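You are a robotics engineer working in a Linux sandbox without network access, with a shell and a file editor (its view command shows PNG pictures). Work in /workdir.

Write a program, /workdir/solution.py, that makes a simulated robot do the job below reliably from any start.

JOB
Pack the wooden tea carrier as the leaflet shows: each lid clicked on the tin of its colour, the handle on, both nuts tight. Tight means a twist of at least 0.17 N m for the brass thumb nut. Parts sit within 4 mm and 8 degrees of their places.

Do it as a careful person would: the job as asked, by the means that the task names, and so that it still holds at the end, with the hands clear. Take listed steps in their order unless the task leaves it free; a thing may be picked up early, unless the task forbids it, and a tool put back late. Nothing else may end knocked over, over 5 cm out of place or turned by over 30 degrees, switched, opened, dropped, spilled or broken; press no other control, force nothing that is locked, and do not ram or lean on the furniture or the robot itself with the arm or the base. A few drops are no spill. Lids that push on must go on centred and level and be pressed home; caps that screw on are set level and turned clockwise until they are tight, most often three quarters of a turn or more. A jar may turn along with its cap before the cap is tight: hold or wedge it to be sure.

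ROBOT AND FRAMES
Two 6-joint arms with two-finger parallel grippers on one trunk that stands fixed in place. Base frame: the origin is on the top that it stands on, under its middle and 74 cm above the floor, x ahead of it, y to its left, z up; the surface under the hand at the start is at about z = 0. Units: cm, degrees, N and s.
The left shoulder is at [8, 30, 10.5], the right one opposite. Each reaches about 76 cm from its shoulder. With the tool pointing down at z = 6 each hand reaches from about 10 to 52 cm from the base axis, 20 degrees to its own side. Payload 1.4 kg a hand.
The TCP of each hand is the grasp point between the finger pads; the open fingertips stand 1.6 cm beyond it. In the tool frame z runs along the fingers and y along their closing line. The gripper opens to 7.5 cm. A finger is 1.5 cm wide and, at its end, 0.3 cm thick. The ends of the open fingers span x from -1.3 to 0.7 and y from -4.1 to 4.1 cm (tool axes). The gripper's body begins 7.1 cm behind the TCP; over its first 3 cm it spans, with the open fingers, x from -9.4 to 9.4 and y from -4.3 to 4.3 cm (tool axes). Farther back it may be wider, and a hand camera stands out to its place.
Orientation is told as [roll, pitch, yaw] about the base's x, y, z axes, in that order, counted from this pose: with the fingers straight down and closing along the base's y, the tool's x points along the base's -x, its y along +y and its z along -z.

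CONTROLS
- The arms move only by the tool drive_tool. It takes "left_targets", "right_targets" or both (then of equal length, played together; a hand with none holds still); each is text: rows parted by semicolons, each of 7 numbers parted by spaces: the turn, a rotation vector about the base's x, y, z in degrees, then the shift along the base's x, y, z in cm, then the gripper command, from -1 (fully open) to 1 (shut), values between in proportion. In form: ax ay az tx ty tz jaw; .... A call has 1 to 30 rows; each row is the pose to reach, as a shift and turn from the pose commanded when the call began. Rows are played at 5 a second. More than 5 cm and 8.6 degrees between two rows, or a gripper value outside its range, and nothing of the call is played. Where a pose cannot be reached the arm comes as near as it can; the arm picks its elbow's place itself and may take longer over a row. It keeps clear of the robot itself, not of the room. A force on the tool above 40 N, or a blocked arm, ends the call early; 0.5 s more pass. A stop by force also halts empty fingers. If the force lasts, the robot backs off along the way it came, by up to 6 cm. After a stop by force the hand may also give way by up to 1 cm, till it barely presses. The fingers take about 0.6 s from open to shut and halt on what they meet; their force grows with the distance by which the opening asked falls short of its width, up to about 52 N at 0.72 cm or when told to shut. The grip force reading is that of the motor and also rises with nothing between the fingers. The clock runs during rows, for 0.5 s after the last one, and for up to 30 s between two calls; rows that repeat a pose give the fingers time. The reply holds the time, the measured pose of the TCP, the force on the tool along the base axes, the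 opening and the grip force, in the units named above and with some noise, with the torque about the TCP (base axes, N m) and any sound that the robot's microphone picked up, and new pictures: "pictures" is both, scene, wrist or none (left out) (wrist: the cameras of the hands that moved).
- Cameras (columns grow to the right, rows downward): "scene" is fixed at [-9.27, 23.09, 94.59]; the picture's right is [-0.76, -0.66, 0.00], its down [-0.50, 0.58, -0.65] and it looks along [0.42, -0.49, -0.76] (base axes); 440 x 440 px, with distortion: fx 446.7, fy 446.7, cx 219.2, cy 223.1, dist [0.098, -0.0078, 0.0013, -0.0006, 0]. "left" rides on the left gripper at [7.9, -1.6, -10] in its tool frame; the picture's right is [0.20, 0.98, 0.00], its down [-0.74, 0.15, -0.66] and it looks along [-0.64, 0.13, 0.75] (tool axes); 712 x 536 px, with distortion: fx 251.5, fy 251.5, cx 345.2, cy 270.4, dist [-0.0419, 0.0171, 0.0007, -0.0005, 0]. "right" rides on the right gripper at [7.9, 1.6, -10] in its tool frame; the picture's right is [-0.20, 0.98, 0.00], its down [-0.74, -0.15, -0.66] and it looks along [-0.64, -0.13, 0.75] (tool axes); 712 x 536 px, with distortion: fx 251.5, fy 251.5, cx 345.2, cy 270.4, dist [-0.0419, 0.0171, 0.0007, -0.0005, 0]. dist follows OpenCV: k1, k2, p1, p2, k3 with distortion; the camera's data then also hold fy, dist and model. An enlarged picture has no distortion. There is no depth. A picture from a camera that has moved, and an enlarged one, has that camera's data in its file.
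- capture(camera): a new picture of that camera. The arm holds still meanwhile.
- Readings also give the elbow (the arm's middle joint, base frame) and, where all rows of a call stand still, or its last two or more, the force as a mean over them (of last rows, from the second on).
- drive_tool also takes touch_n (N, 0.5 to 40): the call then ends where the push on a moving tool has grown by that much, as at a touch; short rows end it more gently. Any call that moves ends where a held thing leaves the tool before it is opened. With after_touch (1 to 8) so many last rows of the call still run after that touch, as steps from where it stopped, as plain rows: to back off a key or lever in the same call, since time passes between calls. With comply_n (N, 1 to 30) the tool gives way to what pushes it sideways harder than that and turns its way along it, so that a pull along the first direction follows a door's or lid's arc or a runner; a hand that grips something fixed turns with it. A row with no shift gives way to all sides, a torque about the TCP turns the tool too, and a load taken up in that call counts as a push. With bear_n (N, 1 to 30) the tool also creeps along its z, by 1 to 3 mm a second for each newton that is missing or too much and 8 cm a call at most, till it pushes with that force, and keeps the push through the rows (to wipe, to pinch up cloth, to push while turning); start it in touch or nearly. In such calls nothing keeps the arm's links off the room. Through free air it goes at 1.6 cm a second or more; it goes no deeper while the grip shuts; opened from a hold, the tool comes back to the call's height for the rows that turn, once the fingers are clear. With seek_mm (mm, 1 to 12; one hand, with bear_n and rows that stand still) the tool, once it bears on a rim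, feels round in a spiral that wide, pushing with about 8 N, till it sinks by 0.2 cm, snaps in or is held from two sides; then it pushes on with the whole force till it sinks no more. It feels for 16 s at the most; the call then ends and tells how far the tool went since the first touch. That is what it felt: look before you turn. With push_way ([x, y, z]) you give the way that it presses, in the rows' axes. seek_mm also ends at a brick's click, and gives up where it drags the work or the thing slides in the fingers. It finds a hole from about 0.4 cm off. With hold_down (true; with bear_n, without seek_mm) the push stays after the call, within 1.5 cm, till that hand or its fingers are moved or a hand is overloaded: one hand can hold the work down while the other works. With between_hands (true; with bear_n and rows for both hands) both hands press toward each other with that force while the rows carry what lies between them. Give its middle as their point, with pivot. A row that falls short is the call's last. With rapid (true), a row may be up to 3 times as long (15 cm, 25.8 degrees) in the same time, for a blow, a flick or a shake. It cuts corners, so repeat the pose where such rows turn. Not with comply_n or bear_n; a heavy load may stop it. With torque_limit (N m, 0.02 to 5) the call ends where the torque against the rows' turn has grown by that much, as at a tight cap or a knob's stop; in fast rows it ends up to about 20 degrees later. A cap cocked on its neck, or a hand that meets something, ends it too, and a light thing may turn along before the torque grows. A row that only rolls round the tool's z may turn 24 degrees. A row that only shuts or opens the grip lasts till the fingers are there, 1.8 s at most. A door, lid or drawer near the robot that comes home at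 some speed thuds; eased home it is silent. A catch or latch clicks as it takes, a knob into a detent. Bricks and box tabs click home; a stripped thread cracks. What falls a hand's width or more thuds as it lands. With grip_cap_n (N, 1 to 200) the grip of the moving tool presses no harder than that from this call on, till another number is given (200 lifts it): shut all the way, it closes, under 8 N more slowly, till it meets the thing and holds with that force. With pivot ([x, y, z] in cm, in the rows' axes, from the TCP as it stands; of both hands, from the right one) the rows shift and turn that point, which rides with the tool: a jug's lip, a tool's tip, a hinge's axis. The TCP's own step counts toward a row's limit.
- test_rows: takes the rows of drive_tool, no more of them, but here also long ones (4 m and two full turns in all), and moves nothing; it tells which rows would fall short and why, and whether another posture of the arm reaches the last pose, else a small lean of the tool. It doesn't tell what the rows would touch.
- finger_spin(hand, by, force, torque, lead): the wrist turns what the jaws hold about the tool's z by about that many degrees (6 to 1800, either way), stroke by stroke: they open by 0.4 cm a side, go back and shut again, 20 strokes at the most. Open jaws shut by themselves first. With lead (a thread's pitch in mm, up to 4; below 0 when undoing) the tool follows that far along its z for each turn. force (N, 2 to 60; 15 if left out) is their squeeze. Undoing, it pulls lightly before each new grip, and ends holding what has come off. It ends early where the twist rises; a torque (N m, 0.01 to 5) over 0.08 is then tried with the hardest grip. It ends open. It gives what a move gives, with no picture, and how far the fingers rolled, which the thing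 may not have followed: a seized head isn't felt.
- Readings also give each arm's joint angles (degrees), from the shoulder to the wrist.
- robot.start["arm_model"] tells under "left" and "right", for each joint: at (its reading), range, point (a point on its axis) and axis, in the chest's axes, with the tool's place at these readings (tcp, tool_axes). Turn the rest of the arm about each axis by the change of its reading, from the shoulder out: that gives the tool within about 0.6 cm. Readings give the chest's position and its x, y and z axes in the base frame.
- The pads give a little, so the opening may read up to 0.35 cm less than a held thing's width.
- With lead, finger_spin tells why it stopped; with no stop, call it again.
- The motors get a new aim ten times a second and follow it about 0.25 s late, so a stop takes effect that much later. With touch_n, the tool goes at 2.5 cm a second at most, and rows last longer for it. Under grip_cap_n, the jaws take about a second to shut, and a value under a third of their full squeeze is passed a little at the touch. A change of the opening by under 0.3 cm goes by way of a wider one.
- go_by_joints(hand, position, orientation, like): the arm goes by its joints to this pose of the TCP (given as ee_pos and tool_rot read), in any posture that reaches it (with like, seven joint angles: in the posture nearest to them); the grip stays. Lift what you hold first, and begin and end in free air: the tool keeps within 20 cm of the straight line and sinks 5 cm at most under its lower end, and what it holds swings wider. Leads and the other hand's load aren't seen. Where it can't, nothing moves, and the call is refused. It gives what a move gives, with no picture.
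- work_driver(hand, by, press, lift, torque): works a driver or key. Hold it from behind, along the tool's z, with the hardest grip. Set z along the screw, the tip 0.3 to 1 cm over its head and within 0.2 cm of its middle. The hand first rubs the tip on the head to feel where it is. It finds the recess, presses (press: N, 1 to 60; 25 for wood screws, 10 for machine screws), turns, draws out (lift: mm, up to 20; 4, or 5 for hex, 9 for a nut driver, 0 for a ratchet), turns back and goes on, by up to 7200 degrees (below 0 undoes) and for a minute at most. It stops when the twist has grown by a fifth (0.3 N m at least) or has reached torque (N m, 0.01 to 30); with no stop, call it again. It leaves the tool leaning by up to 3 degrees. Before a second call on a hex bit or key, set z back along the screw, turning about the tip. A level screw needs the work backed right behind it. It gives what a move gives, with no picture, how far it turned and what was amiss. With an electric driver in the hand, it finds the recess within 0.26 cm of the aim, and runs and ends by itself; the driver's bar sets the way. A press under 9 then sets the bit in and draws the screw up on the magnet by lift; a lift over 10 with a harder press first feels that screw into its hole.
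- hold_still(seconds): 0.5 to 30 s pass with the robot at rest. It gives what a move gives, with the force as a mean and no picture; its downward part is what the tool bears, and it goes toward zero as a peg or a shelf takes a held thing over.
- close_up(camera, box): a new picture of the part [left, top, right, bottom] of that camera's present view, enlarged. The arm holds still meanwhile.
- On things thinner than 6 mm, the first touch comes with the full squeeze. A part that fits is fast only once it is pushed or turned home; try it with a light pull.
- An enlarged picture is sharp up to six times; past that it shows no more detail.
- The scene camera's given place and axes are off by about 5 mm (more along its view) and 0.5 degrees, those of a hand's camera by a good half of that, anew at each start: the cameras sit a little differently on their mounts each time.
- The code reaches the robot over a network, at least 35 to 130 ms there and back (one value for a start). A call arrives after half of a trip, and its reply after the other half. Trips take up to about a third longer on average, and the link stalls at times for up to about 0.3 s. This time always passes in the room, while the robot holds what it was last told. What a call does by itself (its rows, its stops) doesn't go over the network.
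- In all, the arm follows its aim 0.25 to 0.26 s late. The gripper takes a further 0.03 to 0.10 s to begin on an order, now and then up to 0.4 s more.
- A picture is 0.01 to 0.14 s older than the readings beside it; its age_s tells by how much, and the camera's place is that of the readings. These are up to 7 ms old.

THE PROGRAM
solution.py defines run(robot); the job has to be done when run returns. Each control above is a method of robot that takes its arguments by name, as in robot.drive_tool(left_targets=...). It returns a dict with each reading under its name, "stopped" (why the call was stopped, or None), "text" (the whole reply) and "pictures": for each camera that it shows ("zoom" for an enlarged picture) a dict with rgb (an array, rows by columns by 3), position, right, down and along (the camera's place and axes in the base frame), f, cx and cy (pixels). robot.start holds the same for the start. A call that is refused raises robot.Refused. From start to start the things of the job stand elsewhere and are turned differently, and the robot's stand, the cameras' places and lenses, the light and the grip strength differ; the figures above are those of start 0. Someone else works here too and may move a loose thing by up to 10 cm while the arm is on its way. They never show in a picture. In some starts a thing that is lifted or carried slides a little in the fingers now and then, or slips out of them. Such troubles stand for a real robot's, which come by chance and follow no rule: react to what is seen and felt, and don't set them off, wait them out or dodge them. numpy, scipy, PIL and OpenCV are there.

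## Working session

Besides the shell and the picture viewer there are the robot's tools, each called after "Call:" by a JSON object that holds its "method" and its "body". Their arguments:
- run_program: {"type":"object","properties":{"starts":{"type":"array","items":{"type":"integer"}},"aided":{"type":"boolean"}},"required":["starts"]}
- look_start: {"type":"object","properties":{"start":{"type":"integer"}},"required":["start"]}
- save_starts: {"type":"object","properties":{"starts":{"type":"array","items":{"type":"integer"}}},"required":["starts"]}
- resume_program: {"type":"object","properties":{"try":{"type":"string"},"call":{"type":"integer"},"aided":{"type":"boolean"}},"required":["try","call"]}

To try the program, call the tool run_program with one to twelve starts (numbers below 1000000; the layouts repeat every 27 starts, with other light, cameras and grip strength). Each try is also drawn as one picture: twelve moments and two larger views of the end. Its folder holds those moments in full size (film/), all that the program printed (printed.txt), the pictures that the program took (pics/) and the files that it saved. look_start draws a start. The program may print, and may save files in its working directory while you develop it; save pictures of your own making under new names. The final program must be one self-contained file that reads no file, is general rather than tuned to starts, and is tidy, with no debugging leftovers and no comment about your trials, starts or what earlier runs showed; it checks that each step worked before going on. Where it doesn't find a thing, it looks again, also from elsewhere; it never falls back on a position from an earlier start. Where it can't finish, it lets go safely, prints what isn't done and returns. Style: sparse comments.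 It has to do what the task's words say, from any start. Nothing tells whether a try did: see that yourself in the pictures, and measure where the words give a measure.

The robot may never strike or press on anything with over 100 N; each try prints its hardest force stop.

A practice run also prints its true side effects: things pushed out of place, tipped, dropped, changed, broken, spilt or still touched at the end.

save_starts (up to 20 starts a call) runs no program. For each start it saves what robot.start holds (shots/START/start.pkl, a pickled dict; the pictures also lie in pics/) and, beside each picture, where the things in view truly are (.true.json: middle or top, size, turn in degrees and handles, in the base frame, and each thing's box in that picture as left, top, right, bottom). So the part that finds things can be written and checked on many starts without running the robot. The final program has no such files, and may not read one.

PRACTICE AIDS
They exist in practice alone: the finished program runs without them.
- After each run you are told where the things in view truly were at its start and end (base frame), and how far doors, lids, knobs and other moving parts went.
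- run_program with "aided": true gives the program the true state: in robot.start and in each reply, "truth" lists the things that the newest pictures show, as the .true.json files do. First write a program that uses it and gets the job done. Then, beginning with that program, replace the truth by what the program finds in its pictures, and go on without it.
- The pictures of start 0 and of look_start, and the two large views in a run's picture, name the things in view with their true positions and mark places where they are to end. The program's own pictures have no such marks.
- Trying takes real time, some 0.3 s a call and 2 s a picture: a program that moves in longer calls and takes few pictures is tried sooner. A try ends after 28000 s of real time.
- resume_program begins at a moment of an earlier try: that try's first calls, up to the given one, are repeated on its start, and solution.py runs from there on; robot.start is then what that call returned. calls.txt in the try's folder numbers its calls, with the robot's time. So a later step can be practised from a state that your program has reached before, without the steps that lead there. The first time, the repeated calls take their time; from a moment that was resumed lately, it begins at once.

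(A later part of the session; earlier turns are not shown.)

```bash
cd /workdir; cat src/b_view.py src/c_shapes.py
```

```text
# ---------------------------------------------------------------- pictures

class View:
    """A picture with the true pose of its camera as far as it is known."""

    def __init__(self, picture, mount, width):
        self.rgb = np.ascontiguousarray(picture["rgb"])
        self.f, self.centre = picture["f"], np.array([picture["cx"], picture["cy"]])
        self.dist = picture.get("dist", [0] * 5)
        self.mount, self.width = mount, width
        self.q = nominal_joints(camera_pose(picture) @ inverse(mount))
        self.number = picture.get("number")  #DBG
        self.smooth = cv2.GaussianBlur(self.rgb.astype(np.float32), (0, 0), 0.7)
        self.size = np.array(self.rgb.shape[1::-1])
        self.white = None
        self.place(NO_ERRORS)

    def camera_at(self, errors, play=0.0):
        return forward(self.q + play, errors) @ nudged(self.mount, errors[MOUNT])

    def place(self, errors):
        self.tool, self.camera = forward(self.q, errors), self.camera_at(errors)
        self.covered = None
        return self

    @property
    def eye(self):
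        return self.camera[:3, 3]

    def project(self, P):
        C = (P - self.eye) @ self.camera[:3, :3]
        depth = np.maximum(C[..., 2], 1e-3)
        x, y = np.clip(C[..., 0] / depth, -9, 9), np.clip(C[..., 1] / depth, -9, 9)
        k1, k2, p1, p2 = self.dist[:4]
        r2 = np.minimum(x * x + y * y, 4)
        gain = 1 + k1 * r2 + k2 * r2 * r2
        uv = np.stack([x * gain + 2 * p1 * x * y + p2 * (r2 + 2 * x * x),
                       y * gain + 2 * p2 * x * y + p1 * (r2 + 2 * y * y)], -1)
        return np.where(C[..., 2:] > 0.5, uv * self.f + self.centre, -1e4)

    def sample(self, image, uv):
        flat = uv.reshape(-1, uv.shape[-2] if uv.ndim > 2 else 1, 2).astype(np.float32)
        parts = [cv2.remap(image, flat[i:i + 30000], None, cv2.INTER_LINEAR, borderMode=cv2.BORDER_REPLICATE)
                 for i in range(0, len(flat), 30000)]
        return np.concatenate(parts).reshape(uv.shape[:-1] + image.shape[2:])

    def hand_mask(self):
        if self.covered is None:
            mask = np.zeros(self.rgb.shape[:2], np.uint8)
            bodies = [box_corners((-9.4, -4.5, -9.4), (0.9, 4.5, -6.2)), box_corners((-7.3, -2.9, -14), (-1.5, 2.9, -9))]
            for side in (-1, 1):
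                corners = finger_corners(self.width, side)
                bodies += [corners[i:i + 8] for i in range(0, len(corners) - 4, 4)]
            for body in bodies:
                uv = self.project(apply(self.tool, body))
                cv2.fillConvexPoly(mask, cv2.convexHull(uv[uv[:, 0] > -9e3].round().astype(np.int32)), 1)
            gap = cv2.distanceTransform(1 - mask, cv2.DIST_L2, 3)
            self.covered = (gap < 0.018 * self.f).astype(np.float32)
        return self.covered

    def shows(self, P, border=3):
        uv = self.project(P)
        inside = ((uv > border) & (uv < self.size - 1 - border)).all(-1)
        return inside & (self.sample(self.hand_mask(), uv) < 0.5)

    def find_edges(self, P, tangent, sign, reach):
        """For each model point the nearby picture edge: offset along the normal, the normal, the contrast."""
        uv = self.project(P)
        along = unit(self.project(P + 0.02 * tangent) - uv)
        normal = np.c_[-along[:, 1], along[:, 0]]
        step = max(0.5, reach / 10)
        s = np.arange(-reach - 2 * step, reach + 2.01 * step, step)
        image = self.smooth if step <= 0.8 else cv2.GaussianBlur(self.smooth, (0, 0), 0.7 * step)
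        line = uv[:, None] + s[None, :, None] * normal[:, None]
        left, middle, right = (self.sample(image, line + k * along[:, None]) for k in (-1.2, 0, 1.2))
        profile = (left + middle + right) / 3
        change = profile[:, 2:] - profile[:, :-2]
        grey = change @ np.float32([0.4, 0.4, 0.2])
        colour = norm(change - grey[..., None])
        slope = np.where(sign[:, None] == 0, np.hypot(grey, 0.8 * colour), grey * sign[:, None])
        level = profile[:, 2:-2].mean(-1) + 25
        peak = (slope[:, 1:-1] >= slope[:, :-2]) & (slope[:, 1:-1] >= slope[:, 2:])
        peak &= norm(right - left)[:, 2:-2] / 2.4 < 0.6 * norm(change)[:, 1:-1] / (2 * step)
        contrast = np.where(peak, slope[:, 1:-1], 0) / level
        score = np.sqrt(np.maximum(contrast, 0)) * np.exp(-0.5 * (s[2:-2] / (0.8 * reach)) ** 2)
        rows, i = np.arange(len(P)), score.argmax(1)
        a, b, c = slope[rows, i], slope[rows, i + 1], slope[rows, i + 2]
        offset = s[i + 2] + step * np.clip(0.5 * (a - c) / np.minimum(a - 2 * b + c, -1e-6), -1, 1)
        return offset, normal, contrast[rows, i]

    def plane(self, grid, z):
        """The picture as seen straight down on the level z, and where that is valid."""
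        uv = cv2.resize(self.project(grid.knots + z * Z).astype(np.float32), grid.size, interpolation=cv2.INTER_LINEAR)
        valid = cv2.remap(1 - self.hand_mask(), uv, None, cv2.INTER_NEAREST)
        return cv2.remap(self.smooth, uv, None, cv2.INTER_LINEAR, borderMode=cv2.BORDER_REPLICATE), valid

    def table_colour(self):
        if self.white is None:
            image, valid = self.plane(Grid(self.eye[:2] - 35, self.eye[:2] + 35, 1.0), 0)
            self.white = np.percentile(image[valid > 0] if valid.any() else self.smooth.reshape(-1, 3), 70, axis=0) + 3
        return self.white

    def logs(self, P):
        """Log colours at the points, against the table's."""
        return np.log((self.sample(self.smooth, self.project(P)) + 3) / self.table_colour())


class Grid:
    def __init__(self, low, high, cell):
        self.low, self.cell = np.array(low, float), cell
        count = np.ceil((high - self.low) / (4 * cell)).astype(int)
        self.size = tuple(4 * count)
        self.knots = self.at(np.stack(np.meshgrid(*map(np.arange, count)), -1) * 4 + 1.5)
        self.points = self.at(np.stack(np.meshgrid(*map(np.arange, self.size)), -1))

    def at(self, index):
        return np.concatenate([self.low + self.cell * index, 0 * index[..., :1]], -1)

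    def lookup(self, values, P):
        index = np.clip(((P[..., :2] - self.low) / self.cell).round().astype(int), 0, np.array(self.size) - 1)
        return values[index[..., 1], index[..., 0]]

    def offsets(self, radius):
        n = int(radius / self.cell) + 1
        return np.stack(np.meshgrid(*[np.arange(-n, n + 1) * self.cell] * 2), -1)


def convolve(image, kernel):
    return cv2.filter2D(np.float32(image), -1, np.float32(kernel), borderType=cv2.BORDER_CONSTANT)


def camera_pose(picture):
    u, _, v = np.linalg.svd(np.array([picture["right"], picture["down"], picture["along"]]).T)
    return pose(picture["position"], u @ v)


class Fit:
    """Fits the edges of a shape to pictures, from a first pose and its covariance."""

    def __init__(self, views, shape, start, cov, reach, blockers=(), seed=None):
        self.pose = start if seed is None else seed
        prior = np.linalg.inv(cov)
        self.info = np.zeros((6, 6))
        while True:
            finest = True
            rows = []
            for view in views:
                scale = view.f / norm(self.pose[:3, 3] - view.eye)
                least = 1.6 + view.f / 600
                finest &= reach * scale <= least
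                rows.append(self.measure(view, shape, max(least, reach * scale), blockers))
            J, offset, weight, scale, found = (np.concatenate(r) for r in zip(*rows))
            self.expected = len(found)
            if found.sum() < 8:
                self.support, self.count = 0.0, 0
                break
            gap, step = difference(self.pose, start), np.zeros(6)
            for shrink in (1.0, 0.7, 0.5, 0.35, 0.35):
                miss = (offset - J @ step) / (shrink * scale)
                w = found * weight / (1 + miss ** 2) ** 2 / (0.5 * scale) ** 2 * min(1.0, 150 / found.sum())
                self.info = J.T @ (w[:, None] * J)
                step = np.linalg.solve(self.info + prior, J.T @ (w * offset) - prior @ gap)
            self.pose = nudged(self.pose, step)
            good = found & (abs(offset - J @ step) < 0.45 * scale)
            self.count, self.support = good.sum(), (good * weight).sum() / weight.sum()
            if finest and (reach < 0.02 or abs(J @ step).mean() < 0.15):
                break
            reach *= 0.62
        self.cov = np.linalg.inv(self.info + prior)
        gap = difference(self.pose, start)
        self.surprise = np.sqrt(gap @ prior @ gap)

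    def measure(self, view, shape, reach, blockers):
        P, tangent, sign, weight = shape.edges(apply(inverse(self.pose), view.eye))
        P, tangent = apply(self.pose, P), tangent @ self.pose[:3, :3].T
        keep = view.shows(P) & ~hidden(P, view.eye, blockers) if len(P) else []
        if np.sum(keep) == 0:
            return np.zeros((0, 6)), np.zeros(0), np.zeros(0), np.zeros(0), np.zeros(0, bool)
        P, tangent, sign, weight = P[keep], tangent[keep], sign[keep], weight[keep]
        offset, normal, contrast = view.find_edges(P, tangent, sign, reach)
        uv = view.project(P)
        G = np.stack([((view.project(P + 0.01 * e) - uv) * normal).sum(1) * 100 for e in (X, Y, Z)], 1)
        J = np.c_[G, np.radians(np.cross(P - self.pose[:3, 3], G))]
        return J, offset, weight, np.full(len(P), reach), contrast > 0.012


def hidden(P, eye, blockers):
    out = np.zeros(len(P), bool)
    for shape, T in blockers:
        back = inverse(T)
        out |= shape.hides(apply(back, P), apply(back, eye), 0.12)
    return out


def spread(*sigmas):
    return np.diag(np.square(np.array(sigmas, float)))


def edge_set(parts):
    parts = [(P, np.broadcast_to(t, P.shape), np.full(len(P), s), np.full(len(P), w)) for P, t, s, w in parts]
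    return tuple(np.concatenate(column) for column in zip(*parts))


# ---------------------------------------------------------------- the parts

class Round:
    """A turned part. Its outline runs from the foot up as (r, z, weight of a line seen there)."""

    def __init__(self, outline, sides=1.0, foot=1.0, shoulder=None, lying=90):
        self.outline = np.array(outline, float)
        self.sides, self.foot, self.lying = sides, foot, lying
        self.radius, self.height = self.outline[:, 0].max(), self.outline[-1, 1]
        self.reach = np.hypot(self.radius, self.height)
        self.columns = [(self.radius, shoulder or self.height)]
        if shoulder:
            self.columns.append((self.outline[self.outline[:, 1] > shoulder, 0].max(), self.height))

    def radius_at(self, z):
        return np.interp(z, self.outline[:, 1], self.outline[:, 0])

    def resting(self, slant):
        """Its pose when it touches the table at this slant, with its middle over the origin."""
        R = turn(1, slant)
        lowest = (self.outline[:, 1] * R[2, 2] - self.outline[:, 0] * abs(R[2, 0])).min()
        return pose([-self.height / 2 * R[0, 2], 0, -lowest], R)

    def settled(self, T):
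        """T, or the pose at rest on the bare table if that is nearly the same."""
        slant = min((0, self.lying, 180), key=lambda slant: abs(slant - tilt(T)))
        middle = apply(T, self.height / 2 * Z)
        rest = pose(middle * [1, 1, 0], turn(2, heading(T[:3, 2]))) @ self.resting(slant)
        near = abs(apply(rest, self.height / 2 * Z)[2] - middle[2]) < 0.5 and abs(slant - tilt(T)) * self.reach < 45
        return rest if near else T

    def reversed(self, T):
        return T @ pose(self.height * Z, turn(0, 180))

    def hides(self, P, eye, margin):
        z = np.linspace(0, self.height, int(self.height / 0.25) + 2)
        ray = eye - P
        share = (z - P[:, 2:]) / np.where(abs(ray[:, 2:]) < 1e-6, 1e-6, ray[:, 2:])
        r = norm(P[:, None, :2] + share[..., None] * ray[:, None, :2])
        return ((share > 0.004) & (share < 1) & (r < self.radius_at(z) + margin)).any(1)

    def edges(self, eye):
        r, z, line = self.outline.T
        normals = np.r_[[[0, -1]], unit(np.c_[np.diff(z), -np.diff(r)]), [[0, 1]]]
        u = ring(max(24, int(28 * self.radius)))
        parts = []
        for i in range(len(r)):
            P = r[i] * u + z[i] * Z
            below, above = (((n[0] * u + n[1] * Z) * (eye - P)).sum(1) > 0 for n in normals[i:i + 2])
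            parts.append((P[below != above], np.cross(Z, u)[below != above], 0, self.foot if z[i] < 0.3 else 1.0))
            if line[i]:
                parts.append((P[below & above], np.cross(Z, u)[below & above], 0, line[i]))
        for i, (out, up) in enumerate(normals[1:-1]):
            cosine = (r[i] - up / max(out, 1e-6) * (eye[2] - z[i])) / max(norm(eye[:2]), 1e-6)
            n = int(np.hypot(r[i + 1] - r[i], z[i + 1] - z[i]) / 0.25)
            if abs(cosine) < 1 and n:
                for side in (-1, 1):
                    d = turn(2, heading(eye) + side * np.degrees(np.arccos(cosine))) @ X
                    a, b = r[i] * d + z[i] * Z, r[i + 1] * d + z[i + 1] * Z
                    parts.append((a + (np.arange(n)[:, None] + 0.5) / n * (b - a), unit(b - a), 0, self.sides))
        edges = edge_set(parts)
        seen = ~self.hides(edges[0], eye, -0.04)
        return tuple(e[seen] for e in edges)

    def distance(self, P):
        r, z = np.hypot(P[..., 0], P[..., 1]), P[..., 2]
        return np.min([corner_gap(r - radius, np.maximum(-z, z - top)) for radius, top in self.columns], 0)

    def skin(self):
        return np.concatenate([radius * ring(20) + z * Z for radius, top in self.columns
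                               for z in np.linspace(0, top, int(top / 1.2) + 2)] + [self.radius / 2 * ring(6)])


def corner_gap(a, b):
    return np.hypot(np.maximum(a, 0), np.maximum(b, 0)) + np.minimum(np.maximum(a, b), 0)


def line_points(a, b, spacing=0.35):
    n = max(2, int(norm(b - a) / spacing))
    return a + (np.arange(n)[:, None] + 0.5) / n * (b - a)


class Board:
    """A rectangular board with round pockets (x, y, r); shade is 1 if it is darker than all around it, else 0."""

    def __init__(self, length, width, height, pockets, floor, shade):
        self.half, self.height = np.array([length / 2, width / 2]), height
        self.pockets, self.floor, self.shade = np.array(pockets), floor, shade
        self.radius = self.reach = norm(self.half)

    def settled(self, T):
        return carrier_pose([*T[:2, 3], heading(T[:3, 0])]) if abs(T[2, 3]) < 0.5 and tilt(T) < 4 else T

    def hides(self, P, eye, margin):
        out = np.zeros(len(P), bool)
        for z in (0, self.height / 2, self.height):
            share = (z - P[:, 2:]) / (eye[2] - P[:, 2:])
            out |= (share[:, 0] > 0.004) & (abs(P[:, :2] + share * (eye - P)[:, :2]) < self.half + margin).all(1)
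        return out

    def edges(self, eye):
        parts, top = [], self.height * Z
        corners = np.c_[np.array([[1, 1], [-1, 1], [-1, -1], [1, -1]]) * self.half, np.zeros(4)]
        for a, b in zip(corners, np.roll(corners, -1, 0)):
            along = unit(b - a)
            facing = (eye - a) @ np.cross(along, Z) / eye[2]
            if facing < 0:
                parts.append((line_points(a, b) + top, along, self.shade, 1.0))
            elif facing > 0.2:
                parts += [(line_points(a, b) + top, along, -self.shade, 0.3),
                          (line_points(a, b), along, self.shade, 0.1 if self.shade else 0.6)]
        for x, y, r in self.pockets:
            u = ring(int(20 * r) + 16)
            rim, tangent = [x, y, self.height] + r * u, np.cross(Z, u)
            ray = rim - eye
            facing = (ray * u).sum(1) / -ray[:, 2]
            seen = (facing > 0.2) | (self.floor == 0)
            parts.append((rim[seen], tangent[seen], 1, 1.0))
            foot = rim - (self.height - self.floor) * Z
            through = foot + (eye - foot) * (self.height - self.floor) / (eye[2] - self.floor)
            seen = (facing > 0.25) & (norm(through[:, :2] - [x, y]) < r - 0.3)
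            parts.append((foot[seen], tangent[seen], -1, 0.5))
        return edge_set(parts)

    def distance(self, P):
        flat = corner_gap(abs(P[..., 0]) - self.half[0], abs(P[..., 1]) - self.half[1])
        return corner_gap(flat, np.maximum(-P[..., 2], P[..., 2] - self.height))

    def skin(self):
        return box_points((*-self.half, 0), (*self.half, self.height), 0.8)


PITCH, ROW, POST_X, DECK, POCKET_FLOOR, THREAD = 6.2, 4.1, 9.3, 2.5, 0.72, 0.1
SEATS = {"infuser": [(-PITCH / 2, 0)], "glass": [(i * PITCH, j * ROW) for i in (-2, -1, 0) for j in (-1, 1)],
         "handle": [(0, 0)], "nut": [(-POST_X, 0), (POST_X, 0)]}
TIN_SEATS = {"red": (PITCH, -ROW), "green": (2 * PITCH, -ROW), "blue": (PITCH, ROW), "yellow": (2 * PITCH, ROW)}
CARRIER = Board(31.6, 14.8, DECK, [(*s, 2.036) for s in SEATS["glass"]] + [(*s, 2.435) for s in TIN_SEATS.values()]
                + [(*SEATS["infuser"][0], 1.341)], POCKET_FLOOR, shade=1)
POST = Round([(0.61, DECK, 0), (0.61, 10.75, 0.5), (0.29, 10.76, 0), (0.29, 12.75, 0), (0.19, 12.85, 0.3)],
             foot=0, shoulder=10.75)
GLASS = Round([(1.75, 0, 0), (1.89, 0.25, 0), (1.935, 1.6, 0), (1.71, 4.1, 0), (2.0, 5.8, 0), (2.26, 7.03, 1),
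               (2.35, 7.63, 1)], sides=0.6, foot=0.6, lying=86)
TIN = Round([(2.35, 0, 0), (2.35, 5.0, 1), (2.25, 5.01, 0), (2.24, 5.55, 0), (2.17, 5.7, 0.6)])
LID = Round([(2.3, 0, 0.6), (2.6, 0, 1), (2.6, 1.04, 0.3), (2.5, 1.19, 0.3)])
INFUSER = Round([(1.26, 0, 0), (1.26, 5.52, 0.6), (0.98, 5.8, 0), (0.69, 5.81, 1), (0.69, 7.62, 0), (0.55, 7.78, 0)],
                shoulder=5.8)
NUT = Round([(1.23, 0, 0.5), (1.22, 1.05, 0.4), (1.04, 1.31, 0.6)])
BAR = Board(21.6, 2.4, 1.3, [(-POST_X, 0, 0.38), (POST_X, 0, 0.38)], 0, shade=0)
```

```bash
cd /workdir; cat src/e_find.py src/g_scene.py
```

```text
# ---------------------------------------------------------------- finding things

HUES = {"red": 29, "yellow": 79, "green": 157, "blue": -117}


class Kind:
    """How one kind of part is recognised and held. Its mark: two rings (r, z) that differ at one end only, and by how much."""

    def __init__(self, name, shape, circle, wall, top, height, pad, force, level, rim, mark=None, leans=True):
        self.name, self.shape = name, shape
        self.circle, self.wall, self.top, self.mark = circle, wall, top, mark
        self.height, self.pad, self.force, self.leans = height, np.array(pad), force, leans
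        self.level, self.rim = level, rim - level
        self.width = 2 * (shape.radius if circle else shape.half[1])
        self.yaws = np.arange(0, 360, 7.5 if circle else 180)


KINDS = {kind.name: kind for kind in (
    Kind("infuser", INFUSER, (0.69, 7.3), (6.6, 7.1), 0.5, 5.1, (-0.1, 0, 0), 20, POCKET_FLOOR, DECK),
    Kind("glass", GLASS, (2.3, 7.5), (7.35,), 0, 7.0, (-0.1, 0, 0), 20, POCKET_FLOOR, DECK),
    Kind("tin", TIN, (2.2, 5.6), (0.8, 1.3, 4.2, 4.6), 0, 4.7, (-0.1, 0, 0), 40, POCKET_FLOOR, DECK, ((2.24, 5.3), (2.35, 4.7), 0.3)),
    Kind("lid", LID, (2.55, 1.0), (0.6,), 2.4, 0.6, (0.05, 0, 1.15), 30, 5.8, 6.42, ((2.1, 0), (0.8, 0), 0.45)),
    Kind("handle", BAR, None, (), 0, 0.7, (0, 0, 1.1), 45, 10.82, 12.9, leans=False),
    Kind("nut", NUT, (1.17, 1.0), (0.4, 0.8), 1.0, 0.75, (0, 0, 1.1), 200, 12.14, 12.9, ((0.15, 0), (0.7, 0), 1.1), leans=False))}


def ring_peaks(views, grid, radius, z):
    """Places where the views agree on a level circle of this size and height, the best first."""
    field = np.zeros((3,) + grid.size[::-1], np.float32)
    for view in views:
        image, valid = view.plane(grid, z)
        xx, yy, xy = gradients(image)
        distance = cv2.resize(np.float32(norm(grid.knots + z * Z - view.eye)), grid.size)
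        weight = cv2.erode(valid, None) * np.minimum(1, 28 / distance) ** 3 * max(view.eye[2] - z, 1) / distance
        edge = weight / (xx + yy + 0.03 ** 2)
        field += np.stack([weight, edge * (xx - yy), edge * 2 * xy])
    offsets = grid.offsets(radius + 0.6)
    band, angle = np.exp(-0.5 * ((norm(offsets) - radius) / 0.15) ** 2), 2 * np.radians(heading(offsets))
    seen, a, b = (convolve(f, k * band / band.sum()) for f, k in zip(field, (1, np.cos(angle), np.sin(angle))))
    score = (a + b) / (seen + 0.15)
    peak = (score >= cv2.dilate(score, np.ones((9, 9)))) & (score > 0.15)
    return grid.points[peak][np.argsort(-score[peak])]


class Outlines:
    """Scores many poses (middle and axis) of a round part by the edges that the views show along its outline."""

    def __init__(self, views, shape):
        self.views, self.shape, self.fields, sides = views, shape, [], []
        middle = shape.height / 2 * Z
        for angle in range(0, 181, 4):
            P, tangent, _, weight = shape.edges(middle + 30 * turn(1, angle) @ Z)
            some = np.searchsorted(np.cumsum(weight), (np.arange(30) + 0.5) / 30 * weight.sum())
            sides.append(np.r_[P[some], P[some] + 0.05 * tangent[some]] - middle)
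        self.sides = np.array(sides)
        for view in views:
            xx, yy, xy = gradients(view.smooth)
            edge = 1 / (xx + yy + 0.03 ** 2)
            field = np.dstack([edge * (yy - xx), -edge * 2 * xy, np.ones_like(xx)]) * (1 - view.hand_mask())[..., None]
            self.fields.append(field)

    def score(self, middles, axes, blur):
        total, seen = np.zeros((2, len(axes)))
        for view, field in zip(self.views, self.fields):
            field = np.pad(cv2.GaussianBlur(field, (0, 0), blur)[1:-1, 1:-1], ((1, 1), (1, 1), (0, 0)))
            for part in np.array_split(np.arange(len(axes)), len(axes) // 500 + 1):
                toward = unit(view.eye - middles[part])
                side = np.cross(axes[part], toward)
                angle = np.degrees(np.arctan2(norm(side), (axes[part] * toward).sum(1)))
                frames = np.stack([np.cross(unit(side), axes[part]), unit(side), axes[part]], 1)
                uv = view.project(middles[part, None] + self.sides[np.int32(angle / 4 + 0.5)] @ frames)
                u, v = np.moveaxis(uv[:, 30:] - uv[:, :30], -1, 0)
                a, b, valid = np.moveaxis(view.sample(field, uv[:, :30]), -1, 0)
                total[part] += ((a * (u * u - v * v) + 2 * b * u * v) / (u * u + v * v + 1e-9)).mean(1)
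                seen[part] += valid.mean(1)
        return total / (seen + 0.7)

    def peaks(self, grid, floor):
        """Distinct poses that fit well, the best first, out of many that rest on the floor heights over the grid."""
        rng, shape, spots = np.random.default_rng(0), self.shape, grid.points.reshape(-1, 3)
        spots = spots[sum(view.shows(spots) & (norm(spots - view.eye) < 55) for view in self.views) > 1]
        middles = np.repeat(spots, 16, 0)
        slants = np.degrees(np.arccos(rng.uniform(-1, 1, len(middles))))
        slants[::3], slants[1::16], slants[2::16] = shape.lying, 0, 180
        R = turn(2, rng.uniform(0, 360, len(middles))) @ turn(1, slants)
        middles[:, 2] = -np.inf
        for point in np.r_[shape.radius * ring(8), shape.radius * ring(8) + shape.height * Z, [0 * Z]]:
            offset = R @ (point - shape.height / 2 * Z)
            middles[:, 2] = np.maximum(middles[:, 2], grid.lookup(floor, middles + offset) - offset[:, 2])
        axes = R[..., 2]
        best = np.argsort(-self.score(middles, axes, 2.5))[:2000]
        middles, axes = middles[best], axes[best]
        for step, count in ((0.25, 1000), (0.18, 500), (0.12, 300), (0.08, 300)):
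            shifts, swings = rng.normal(0, step, (2, 12, len(axes), 3)) * np.sign(np.arange(12))[:, None, None]
            middles, axes = middles + shifts, unit(axes + swings * 2 / shape.reach)
            scores = self.score(middles.reshape(-1, 3), axes.reshape(-1, 3), 8 * step).reshape(12, -1)
            best = np.argsort(-scores.max(0))[:count]
            middles, axes = (column[scores.argmax(0)[best], best] for column in (middles, axes))
            top = scores.max(0)[best]  #DBG
        for i, (middle, axis) in enumerate(zip(middles, axes)):
            if not ((norm(middles[:i] - middle) < 1.2) & (abs(axes[:i] @ axis) > 0.9)).any():
                note("      peak", i, round(top[i], 2), middle, axis)  #DBG
                yield pose(middle - shape.height / 2 * axis, aligning(Z, axis))


def gradients(image):
    level = 8 * (cv2.transform(image, np.full((1, 3), 1 / 3)) + 25)
    gx, gy = cv2.Sobel(image, cv2.CV_32F, 1, 0), cv2.Sobel(image, cv2.CV_32F, 0, 1)
    return [cv2.transform(a * b, np.ones((1, 3))) / level ** 2 for a, b in ((gx, gx), (gy, gy), (gx, gy))]


def tints(view, kind, T):
    """Log colours on a round part's wall and top."""
    u, shape = ring(24), kind.shape
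    eye = apply(inverse(T), view.eye)
    P = [shape.radius_at(z) * u + z * Z for z in kind.wall]
    P = [p[(unit(eye - p) * u).sum(1) > 0.2] for p in P]
    P = np.concatenate(P + [share * kind.top * u + shape.height * Z for share in (0.4, 0.8) if kind.top])
    P = apply(T, P[~shape.hides(P, eye, -0.1)])
    return view.logs(P)[view.shows(P)] if len(P) else np.zeros((0, 3))


def end_vote(view, kind, T):
    """Above zero if the part's marked end is seen where the pose T has it, below if at the other end."""
    u, vote = ring(24), 0
    mark, beside = (r * u + z * Z for r, z in kind.mark[:2])
    for sign, S in ((1, T), (-1, kind.shape.reversed(T))):
        facing = (unit(apply(inverse(S), view.eye) - mark) * (u if mark[0, 2] else -Z)).sum(1) > 0.35
        seen = facing & view.shows(apply(S, mark)) & view.shows(apply(S, beside))
        if seen.sum() > 4:
            contrast = np.percentile(norm(view.logs(apply(S, mark)) - view.logs(apply(S, beside)))[seen], 80)
            vote += sign * np.clip(contrast / kind.mark[2] - 1, -0.6, 0.6)
            note("         end", view.number, sign, round(contrast, 2))  #DBG
    return vote


def chroma(logs):
    return np.stack([logs[..., 0] - logs[..., 1], (logs[..., 0] + logs[..., 1]) / 2 - logs[..., 2]], -1)


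def colour_name(logs, kind):
    if len(logs) < 6:
        return None
    if kind.name == "infuser":
        return "black" if np.percentile(logs.mean(1), 25) < -0.7 else None
    c = chroma(logs)
    c = np.median(c[norm(c) >= np.median(norm(c))], 0)
    return min(HUES, key=lambda name: abs(wrap(heading(c) - HUES[name]))) if norm(c) > 0.17 else None


def resting(kind, T, shift):
    """The covariance of a part that rests at about T."""
    return spread(shift, shift, 0.1, 0.3, 0.3, 0.01 if kind.circle and abs(T[2, 2]) > 0.99 else 12 * shift)


def levelled(T, found):
    """The pose T, slid and turned on its level to where the part was found."""
    return nudged(T, difference(found, T) * [1, 1, 0, 0, 0, 1])


def share_seen(view, shape, T, blockers):
    skin = apply(T, shape.skin()[::3])
    return np.mean(view.shows(skin) & ~hidden(skin, view.eye, blockers))


def examine(views, kind, T, blockers, shift=0.3):
    """Fits a part near T in the views that show it best: support, pose, colour and the vote on its ends."""
    shares = [share_seen(view, kind.shape, T, blockers) for view in views]
    order = sorted(range(len(views)), key=lambda i: -shares[i] ** 3 / norm(views[i].eye - T[:3, 3]))
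    views = [views[i] for i in order[:3] if shares[i] > 0.4]
    if not views:
        return 0.0, T, None, 0.0
    shift += 0 if kind.circle else 0.2
    fits = [Fit([view], kind.shape, T, resting(kind, T, shift), 0.2 + shift, blockers) for view in views]
    support = np.array([fit.support for fit in fits])
    weight = support ** 6 / np.array([norm(view.eye - T[:3, 3]) for view in views]) ** 2 + 1e-12
    twist = weight @ np.array([difference(fit.pose, T) for fit in fits]) / weight.sum()
    logs = [tints(view, kind, fit.pose) for view, fit in zip(views, fits) if kind.circle]
    vote = sum(fit.support ** 3 * end_vote(view, kind, fit.pose) for view, fit in zip(views, fits) if kind.mark)
    return (np.sort(support)[-2:].mean(), levelled(T, nudged(T, twist)),
            colour_name(np.concatenate(logs), kind) if logs else None, vote)


def point_cloud(views):
    """Points triangulated from features that two views share."""
    rays, looks, points = [], [], [np.zeros((0, 3))]
    for view in views:
        grey = cv2.cvtColor(view.rgb, cv2.COLOR_RGB2GRAY)
        keys, look = cv2.SIFT_create(1200, contrastThreshold=0.02).detectAndCompute(grey, np.uint8(view.hand_mask() < 0.5))
        K = np.array([[view.f, 0, view.centre[0]], [0, view.f, view.centre[1]], [0, 0, 1]])
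        xy = cv2.undistortPoints(np.float32([key.pt for key in keys])[:, None] - 0.25, K, np.float64(view.dist))[:, 0]
        rays.append(unit(np.c_[xy, np.ones(len(xy))] @ view.camera[:3, :3].T))
        looks.append(unit(np.sqrt(look)))
    for i, j in itertools.combinations(range(len(views)), 2):
        base = views[j].eye - views[i].eye
        like = np.where(abs(unit(np.cross(base, rays[i])) @ rays[j].T) < 0.012, looks[i] @ looks[j].T, 0)
        partner = like.argmax(1)
        good = (like.max(1) > 0.88) & (like.argmax(0)[partner] == np.arange(len(like)))
        a, b = rays[i][good], rays[j][partner[good]]
        cosine = (a * b).sum(1)
        depth = (a @ base - cosine * (b @ base)) / (1 - cosine ** 2 + 1e-9)
        points.append((views[i].eye + depth[:, None] * a)[(depth > 20) & (depth < 80) & (cosine < 0.992)])
    return np.concatenate(points)


class Wall:
    reach = np.inf

    def __init__(self, point, normal):
        self.point, self.normal = np.array(point, float), np.array(normal, float)

    def distance(self, P):
        return (P - self.point) @ self.normal

    def hides(self, P, eye, margin):
        return np.zeros(len(P), bool)


class Leaflets(Wall):
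    """The plane in which the leaflets lean. Beside them the table is free as far back as their tops."""

    def __init__(self, point, normal, marks):
        super().__init__(point, normal)
        self.across = unit(np.cross(Z, normal))
        self.foot = Wall(point + point[2] / normal[:2].dot(normal[:2]) * normal[2] * normal * [1, 1, 0], unit(normal * [1, 1, 0]))
        self.depth = 27 * normal[2]
        seen = np.sort(marks @ self.across)
        seen = seen[(abs(seen - seen[:, None]) < 2).sum(1) > 2]
        seen = np.r_[seen[0] - 20, seen, seen[-1] + 20]
        self.openings = [(a + 2.2, b - 2.2) for a, b in zip(seen, seen[1:]) if b - a > 15]

    def distance(self, P):
        beside = np.max([np.minimum(P @ self.across - a, b - P @ self.across) for a, b in self.openings], 0)
        return np.minimum(corner_gap(super().distance(P), beside), self.foot.distance(P) + self.depth)


def find_leaflets(views):
    """The leaflets that lean at the back of the table, or None."""
    P = point_cloud(views)
    P = P[(P[:, 2] > 3) & (norm(P[:, :2] - ARM_AXIS[:2]) > 35)]
    if len(P) < 40:
        return None
    a, b, c = P[np.random.default_rng(0).integers(len(P), size=(3, 600))]
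    normals = unit(np.cross(b - a, c - a))
    near = (abs(P @ normals.T - (a * normals).sum(1)) < 0.6) & (abs(normals[:, 2]) < 0.7) & (norm(normals) > 0.5)
    inside = near[:, near.sum(0).argmax()]
    for _ in range(3):
        middle = P[inside].mean(0)
        normal = np.linalg.svd(P[inside] - middle, full_matrices=False)[2][2]
        inside = abs((P - middle) @ normal) < 0.7
    normal *= np.sign((ARM_AXIS - middle) @ normal)
    marks = P[(abs((P - middle) @ normal) < 1.5) & (P[:, 2] > 9)]
    return Leaflets(middle + 0.3 * normal, normal, marks) if inside.sum() >= 40 and len(marks) >= 20 else None


class Clutter:
    """Whatever lies on the table besides the known things: places where no view shows bare table."""
    reach, height = np.inf, 3.0

    def __init__(self, views, known):
        self.grid = grid = Grid(*TABLE, 0.4)
        bare = np.zeros(grid.size[::-1], bool)
        for view in views:
            image, valid = view.plane(grid, 0)
            logs = np.log((image + 3) / view.table_colour())
            xx, yy, _ = gradients(image)
            plain = (valid > 0) & (xx + yy < 0.045 ** 2) & (norm(chroma(logs)) < 0.13) & (logs[..., 1] > -0.9)
            plain &= norm(grid.points - view.eye) < 2.6 * view.eye[2]
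            bare |= cv2.morphologyEx(np.uint8(plain), cv2.MORPH_OPEN, np.ones((6, 6))) > 0
        for shape, T in known:
            if np.isfinite(shape.reach):
                bare |= shape.distance(apply(inverse(T), grid.points + shape.height / 2 * Z)) < 2.2
        taken = cv2.morphologyEx(np.uint8(~bare), cv2.MORPH_OPEN, np.ones((5, 5)))
        self.gap = cv2.distanceTransform(1 - taken, cv2.DIST_L2, 5) * grid.cell

    def distance(self, P):
        return corner_gap(self.grid.lookup(self.gap, P), P[..., 2] - self.height)

    def hides(self, P, eye, margin):
        return np.zeros(len(P), bool)


# ---------------------------------------------------------------- what is where

class Thing:
    def __init__(self, kind, colour):
        self.kind, self.shape, self.colour = KINDS[kind], KINDS[kind].shape, colour
        self.name = f"{colour} {kind}" if kind in ("tin", "lid") else kind
        self.place, self.seat, self.last, self.done, self.mishaps, self.doubts = None, None, None, False, 0, []

    def fallen(self):
        return tilt(self.place) > 8

    def lose(self, near):
        self.place, self.seat, self.last = None, None, np.array(near)

    def doubt(self):
        """A fallen thing that can't be gripped may have been seen wrongly, so it is looked for again."""
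        if self.fallen():
            self.doubts.append(self.place[:2, 3])
            self.lose(self.last)


class Scene:
    """The things of the job. A loose one has a place on the table, a packed one a seat in the carrier's frame."""

    def __init__(self):
        self.cal = Calibration()
        self.things = [Thing(kind, colour) for kind, colours in (
            ("tin", TIN_SEATS), ("lid", TIN_SEATS), ("glass", ["yellow"] * len(SEATS["glass"])),
            ("infuser", ["black"]), ("handle", [None]), ("nut", ["yellow"] * 2)) for colour in colours]
        self.walls, self.clutter = [], []

    def of(self, kind):
        return [thing for thing in self.things if thing.kind.name == kind]

    def pose_of(self, thing):
        return thing.place if thing.seat is None else self.cal.carrier @ thing.seat

    def parts(self, without=()):
        return [(t.shape, self.pose_of(t)) for t in self.things if t not in without and self.pose_of(t) is not None]

    def solids(self, without=()):
        return self.parts(without) + posts(self.cal.carrier)

    def obstacles(self, without=()):
        return self.solids(without) + [(CARRIER, self.cal.carrier)] + FIXTURES + self.walls

    def blockers(self, without=()):
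        return [(shape, T) for shape, T in self.solids(without) if shape is not GLASS] + [(CARRIER, self.cal.carrier)]

    def free_seats(self, thing):
        seats = [pose((*spot, thing.kind.level)) for spot in SEATS.get(thing.kind.name) or [TIN_SEATS[thing.colour]]]
        taken = [other.seat[:2, 3] for other in self.of(thing.kind.name) if other.seat is not None and other is not thing]
        return [seat for seat in seats if all(norm(seat[:2, 3] - spot) > 1 for spot in taken)]

    def loose(self):
        return [thing for thing in self.things if thing.seat is None and thing.place is not None]

    def missing(self):
        return [thing for thing in self.things if self.pose_of(thing) is None]

    def taken(self):
        return self.solids() + [(CARRIER, self.cal.carrier)] + FIXTURES + self.walls[:1]

    def standing_spots(self, views, kind, area, count):
        if not kind.circle:
            return [carrier_pose(guess_board(views, BAR, light_wood, self.taken()))]
        P = ring_peaks(views, Grid(*area, 0.2), *kind.circle)
        P = P[gaps_to(P[:, None] + 0.6 * Z, self.taken()) > 0.7 * min(kind.shape.radius, 2)] if len(P) else P
        return [pose(p) for p in P[:count]]

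    def vacant(self, shape, T):
        return gaps_to(apply(T, [[shape.height / 2 * Z]]), self.solids())[0] > 0.5

    def plausible(self, thing, support, T, colour):
        note("   cand", thing.kind.name, T[:3, 3], round(tilt(T)), round(heading(T[:3, 2])), round(support, 2), colour)  #DBG
        return support > 0.6 and colour == thing.colour and self.vacant(thing.shape, T)

    def found(self, thing, T):
        thing.place = T
        for wall, _ in self.walls[1:2]:
            wall.point[1] = min(wall.point[1], apply(T, thing.shape.skin())[:, 1].min() - 6)

    def search(self, views):
        """Gives places to the missing things that stand in the views."""
        for kind in KINDS.values():
            if things := [thing for thing in self.missing() if thing.kind is kind]:
                finds = [examine(views, kind, T, self.blockers())
                         for T in self.standing_spots(views, kind, TABLE, 2 * len(things) + 4)]
                for support, T, colour, _ in sorted(finds, key=lambda find: -find[0]):
                    if thing := next((t for t in things if t.place is None and self.plausible(t, support, T, colour)), None):
                        self.found(thing, T)

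    def floor(self, grid):
        """The heights on which a falling part would land; what stands out counts as a little slimmer than it is."""
        P = apply(inverse(self.cal.carrier), grid.points)
        pocket = np.min([norm(P[..., :2] - (x, y)) - r for x, y, r in CARRIER.pockets], 0) < 0.4
        heights = (CARRIER.distance(P + Z) < -0.3) * np.where(pocket, POCKET_FLOOR, DECK)
        for shape, T in self.solids():
            near = norm(grid.points[..., :2] - T[:2, 3]) < shape.reach
            for z in np.arange(0.6, T[2, 3] + shape.reach, 0.3):
                inside = shape.distance(apply(inverse(T), grid.points[near] + z * Z)) < -0.4
                heights[near] = np.maximum(heights[near], inside * (z + 0.55))
        return heights

    def search_fallen(self, views, thing, area):
        """Merits and poses for a thing that may stand, lie, lean on something or be upside down."""
        kind, shape, blockers = thing.kind, thing.shape, self.blockers()
        starts = self.standing_spots(views, kind, area, 3)
        if kind.circle:
            grid = Grid(*area, 0.35)
            peaks = Outlines(views, shape).peaks(grid, self.floor(grid))
            starts = (S for T in itertools.chain(starts, peaks) if self.vacant(shape, T) for S in (T, shape.reversed(T))
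                      if colour_name(np.concatenate([tints(view, kind, S) for view in views]), kind) == thing.colour)
        fits = [Fit(views, shape, T, spread(.4, .4, .4, 6, 6, 6), 0.6, blockers) for T in itertools.islice(starts, 14)]
        for fit in sorted((fit for fit in fits if fit.support > 0.45), key=lambda fit: -fit.support)[:7]:
            rest = shape.settled(fit.pose)
            support, T, colour, vote = examine(views, kind, rest, blockers)
            doubts = (rest is fit.pose) / 2 + sum(norm(spot - T[:2, 3]) < shape.reach for spot in thing.doubts)
            merit = (support + fit.support * fit.expected / (fit.expected + 60)) / 2 - 0.1 * doubts
            note("   joint", round(merit, 2), round(fit.support, 2), fit.pose[:3, 3], round(tilt(fit.pose)), "vote", round(vote, 2))  #DBG
            if self.plausible(thing, support, T, colour):
                yield merit, shape.reversed(T) if vote < 0 else T

    def bound(self, views):
        """Takes the room as free only a little beyond the things, and notes what else lies on the table."""
        right = min(T[1, 3] for _, T in self.solids())
        self.walls[1:] = [(Wall((0, right - 9.5, 0), Y), pose())]
        self.clutter = [(Clutter(views, self.solids() + [(CARRIER, self.cal.carrier)]), pose())]
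```

```bash
cd /workdir; cat src/h_arm.py; cat dev.py; cat mp.py; cat runs/040_start294/printed.txt; ls runs/040_start294; ls runs/040_start294/pics | wc -l
```

```text
# ---------------------------------------------------------------- moving

class Mishap(Exception):
    """A step went wrong and may be tried again."""


def jaw_for(width):
    return 1 - 2 * min(width / FULL_OPENING, 1)


def rows_for(poses, origin, jaw):
    steps = [difference(T, origin) for T in poses]
    return ";".join(" ".join(f"{x:.3f}" for x in (*step[3:], *step[:3], jaw)) for step in steps)


class Arm:
    def __init__(self, robot, scene):
        self.robot, self.scene = robot, scene
        model = robot.start["arm_model"]["right"]
        tool = pose(np.add(model["tcp"], robot.start["chest position"]), np.transpose(model["tool_axes"]))
        self.mount = inverse(tool) @ camera_pose(robot.start["pictures"]["right"])
        self.jaw, self.snapped = -1.0, False
        self.take(robot.start)

    def take(self, reply):
        R = Rotation.from_euler("xyz", reply["right_tool_rot"], degrees=True).as_matrix()
        self.read = pose(reply["right_ee_pos"], R @ DOWN)
        self.q = nominal_joints(self.read)
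        self.width, self.stopped = reply["right_grip_width"], reply.get("stopped")
        self.force, self.torque = np.array(reply["right_force"]), np.array(reply["right_wrist_torque"])
        self.snapped |= "snap" in reply.get("text", "")
        self.reply = reply  #DBG

    @property
    def tool(self):
        return forward(self.q, self.scene.cal.errors)

    def joints(self, T):
        errors = self.scene.cal.errors
        return np.clip(joints_for(eased(T, errors)[0], errors), JOINT_LOW, JOINT_HIGH)

    def drive(self, poses, **options):
        """Plays poses of the readings' frame; each is sent as a step from where the tool is read to be."""
        origin = self.read
        for part in np.array_split(poses, (len(poses) + 29) // 30):
            self.take(self.robot.drive_tool(right_targets=rows_for(part, origin, self.jaw), **options))
            if self.stopped:
                break
            origin = part[-1]

    def reaches(self, path, width):
        """Whether the controller would let the hand down along this path, with a little to spare."""
        poses = forward(np.r_[np.linspace(self.q, path[0], 5)[1:], path[::-4][::-1]])
        poses = shifted(poses, 0.3 * unit(ARM_AXIS - poses[:, :3, 3]))
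        return "body" not in self.robot.test_rows(right_targets=rows_for(poses, self.read, jaw_for(width)))["text"]

    def follow(self, *legs, rest=1, **options):
        """Moves through legs of (joint path, cm a row), easing into and out of each."""
        poses, q = [], self.q
        for path, step in legs:
            path = np.vstack([q, path])
            knots = np.arange(len(path))
            fine = np.linspace(0, knots[-1], 8 * len(path) + 30)
            Q = np.array([np.interp(fine, knots, column) for column in path.T]).T
            T = forward(Q)
            turns = norm(rotvec(T[1:, :3, :3] @ np.swapaxes(T[:-1, :3, :3], 1, 2)))
            along = np.r_[0, np.cumsum(np.maximum(norm(np.diff(T[:, :3, 3], axis=0)), turns / 2.1) + 1e-9)]
            count = int(1.3 * along[-1] / step) + 1
            pace = np.minimum(1, np.minimum(np.arange(count) + 1, count - np.arange(count)) / 2.5)
            while along[-1] * pace.max() / pace.sum() > step:
                pace = np.insert(pace, len(pace) // 2, pace.max())
            marks = along[-1] * np.cumsum(pace) / pace.sum()
            poses += list(forward(np.array([np.interp(marks, along, column) for column in Q.T]).T))
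            q = path[-1]
        self.drive(poses + poses[-1:] * rest, **options)

    def line(self, T):
        """The joint path of a straight move to T."""
        now = self.tool
        gap = difference(T, now)
        return self.joints(np.array([nudged(now, gap * s) for s in np.linspace(0, 1, int(norm(gap[:3])) + 2)[1:]]))

    def swing(self, centre, angle, roll=103):
        """The joint path that turns the tool about the upright through centre, as far as the wrist rolls."""
        angles = np.linspace(0, angle, int(abs(angle) / 4) + 2)[1:]
        q = self.joints(shifted(turned_about(self.tool, centre, turn(2, angles)), THREAD * angles[:, None] / 360 * Z))
        return q[np.logical_and.accumulate(-np.sign(angle) * q[:, 5] < roll)]

    def step(self, shift, pace=1.0):
        self.follow((self.line(shifted(self.tool, shift)), pace), rest=0)

    def settle(self, T, points, tolerance):
        """Nudges the tool to T until the points that ride with it are in place; the joints stick and slip."""
        goal = forward(self.joints(T), self.scene.cal.errors)
        T = shifted(goal, (apply(T, points) - apply(goal, points)).mean(0))
        for _ in range(7):
            gaps = apply(T, points) - apply(self.tool, points)
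            gap = gaps.mean(0)
            note("      settle", gap, round(norm(difference(T, self.tool)[3:]), 1))  #DBG
            if norm(difference(T, self.tool)[3:]) > 0.7 or norm((gaps - gap)[:, :2]).max() > tolerance:
                self.follow((self.line(T), 1.0), rest=0)
            elif norm(gap[:2]) > tolerance or abs(gap[2]) > 0.1:
                self.step(gap)
            else:
                break
            if self.stopped or norm(self.force) > 12:
                break

    def open(self, width):
        self.jaw = jaw_for(width)
        self.drive([self.read])

    def shut(self, force):
        self.jaw = 1.0
        self.drive([self.read], grip_cap_n=force)

    def look(self):
        picture = self.robot.capture(camera="right")["pictures"]["right"]
        return View(picture, self.mount, self.width).place(self.scene.cal.errors)
import glob, json, pickle, sys, os, time
import numpy as np, cv2
np.set_printoptions(precision=3,suppress=True,linewidth=170)
SRC="def note(*a): pass\ndef checkpoint(*a): pass\n"+"".join(open(f).read() for f in sorted(glob.glob("/workdir/src/*.py")))
open('/tmp/sol_lib.py','w').write(SRC); sys.path.insert(0,'/tmp')
from sol_lib import *
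from mont import mont
def picture(path):
    d=json.load(open(path+'.json')); d['rgb']=cv2.imread(path+'.png')[...,::-1]; return d
def load_run(run,zoom=False,only=None):
    L=pickle.load(open(run+'/log.pkl','rb'))
    if 'mount' in L[0]: mount=L[0]['mount']
    else:
        m=L[0]['arm_model']['right']
        tool=pose(np.array(m['tcp'])+L[0]['chest position'],np.array(m['tool_axes']).T)
        mount=inverse(tool)@camera_pose(L[0]['pictures']['right'])
    fr=iter(sorted(glob.glob(run+'/pics/*_right.json'),key=lambda f:int(os.path.basename(f).split('_')[0]))); fz=iter(sorted(glob.glob(run+'/pics/*_zoom.json'))); V=[]; w=7.5
    for e in L:
        w=e.get('right_grip_width',w)
        for key,it in (('right',fr),('zoom',fz)):
            if key in e['pictures']:
                f=next(it)[:-5]
                if key=='zoom' and (not zoom or e['kw']['camera']!='right'): continue
                if only is not None and len(V) not in only: V.append(None); continue
                v=View(picture(f),mount,w); v.name=os.path.basename(f); v.entry=e; V.append(v)
    return L,V
def truth(L):
    T={}
    for e in L:
        for t in e.get('truth',[]): T.setdefault((t['name'],round(t['centre'][0]/3) if 'glass' in t['name'] or 'nut' in t['name'] else 0,round(t['centre'][1]/3) if 'glass' in t['name'] or 'nut' in t['name'] else 0),t)
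    return [t for t in T.values() if 'gift' not in t['name']]
def canvas(v,sc=1): return cv2.resize(np.ascontiguousarray(v.rgb[...,::-1]),None,fx=sc,fy=sc,interpolation=cv2.INTER_CUBIC)
def dots(im,v,P,sc=1,col=(0,255,0),r=12):
    for u in v.project(np.atleast_2d(P)):
        if abs(u).max()<5000: cv2.circle(im,(int(round(((u[0]+.5)*sc-.5)*16)),int(round(((u[1]+.5)*sc-.5)*16))),r,col,-1,cv2.LINE_AA,4)
    return im
def overlay(im,v,shape,T,sc=1,col=(0,255,0),r=12):
    P=apply(T,shape.edges(apply(inverse(T),v.eye))[0]); return dots(im,v,P[v.shows(P)],sc,col,r)
import sys, glob
from PIL import Image, ImageDraw
# mp.py out cols run:i,j,k ...
out_name, cols = sys.argv[1], int(sys.argv[2]); items=[]
for a in sys.argv[3:]:
    r, idx = a.split(":"); fs=sorted(glob.glob("runs/"+r+"/pics/*right*.png"),key=lambda f:int(f.split("/")[-1].split("_")[0]))
    for i in idx.split(","):
        if ".." in i:
            lo,hi=map(int,i.split("..")); items+=[(r,k,fs[k]) for k in range(lo,hi)]
        else: items.append((r,int(i),fs[int(i)]))
W=1280//cols; H=W*536//712
out=Image.new("RGB",(W*cols,H*((len(items)+cols-1)//cols)))
for n,(r,k,f) in enumerate(items):
    im=Image.open(f).convert("RGB").resize((W,H))
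    ImageDraw.Draw(im).text((4,4),f"{r[-3:]} #{k} {f.split('/')[-1][:-10]}",fill="red")
    out.paste(im,(W*(n%cols),H*(n//cols)))
out.save(out_name)
the green tin slipped out
the handle doesn't sit in its place
the handle doesn't sit in its place
the handle doesn't sit in its place
the handle doesn't sit in its place
the handle doesn't sit in its place
the handle doesn't sit in its place
the handle doesn't sit in its place
too many tries have failed
not done: handle, nut, nut
calls.txt
film
film.png
pics
printed.txt
solution.py
702
```

```bash
cd /workdir; python3 mp.py v/a.png 3 040_start294:110..119; head -c 1500 runs/040_start294/calls.txt; echo; grep -n capture runs/040_start294/calls.txt | sed -n '14,30p;108,120p'
```

```text
1 2.2 s drive_tool
2 6.1 s drive_tool
3 6.2 s capture
4 8.2 s drive_tool
5 8.2 s capture
6 10.4 s drive_tool
7 10.4 s capture
8 12.8 s drive_tool
9 12.8 s capture
10 15.0 s drive_tool
11 15.1 s capture
12 17.2 s drive_tool
13 17.3 s capture
14 19.3 s drive_tool
15 19.3 s capture
16 21.3 s drive_tool
17 21.3 s capture
18 23.3 s drive_tool
19 23.3 s capture
20 31.0 s drive_tool
21 31.0 s capture
22 34.1 s drive_tool
23 34.1 s capture
24 36.8 s drive_tool
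25 36.8 s capture
26 41.4 s drive_tool
27 45.6 s drive_tool
28 45.6 s capture
29 48.5 s drive_tool
30 48.5 s capture
31 51.2 s drive_tool
32 51.2 s capture
33 65.1 s drive_tool
34 65.2 s capture
35 68.2 s drive_tool
36 68.3 s capture
37 70.1 s drive_tool
38 70.9 s drive_tool
39 72.6 s drive_tool
40 77.8 s drive_tool
41 82.2 s drive_tool
42 82.2 s capture
43 88.8 s drive_tool
44 88.8 s capture
45 90.8 s drive_tool
46 92.0 s drive_tool
47 93.0 s drive_tool
48 94.4 s drive_tool
49 95.6 s drive_tool
50 97.0 s drive_tool
51 98.2 s drive_tool
52 102.1 s drive_tool
53 102.7 s test_rows
54 102.8 s test_rows
55 107.4 s drive_tool
56 107.4 s capture
57 109.6 s drive_tool
58 109.7 s capture
59 113.0 s drive_tool
60 113.8 s drive_tool
61 115.8 s drive_tool
62 121.0 s drive_tool
63 121.0 s capture
64 122.5 s drive_tool
65 124.7 s drive_tool
66 124.7 s capture
67 125.8 s drive_tool
68 126.6 s drive_tool
69 127.4 s drive_tool
70 128.3 s drive_tool
71 129.3 s drive_tool
72 130.2 s drive_tool
73 131.2 s drive_tool
74 132.0 s drive_tool
75 132.0
30:30 48.5 s capture
32:32 51.2 s capture
34:34 65.2 s capture
36:36 68.3 s capture
42:42 82.2 s capture
44:44 88.8 s capture
56:56 107.4 s capture
58:58 109.7 s capture
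63:63 121.0 s capture
66:66 124.7 s capture
75:75 132.0 s capture
78:78 136.3 s capture
88:88 142.3 s capture
90:90 144.4 s capture
95:95 156.7 s capture
97:97 159.1 s capture
105:105 165.8 s capture
466:466 681.8 s capture
473:473 693.1 s capture
475:475 695.6 s capture
492:492 710.3 s capture
494:494 716.5 s capture
496:496 719.6 s capture
503:503 732.4 s capture
506:506 737.9 s capture
515:515 746.3 s capture
518:518 750.2 s capture
520:520 753.8 s capture
522:522 756.8 s capture
524:524 761.5 s capture
```

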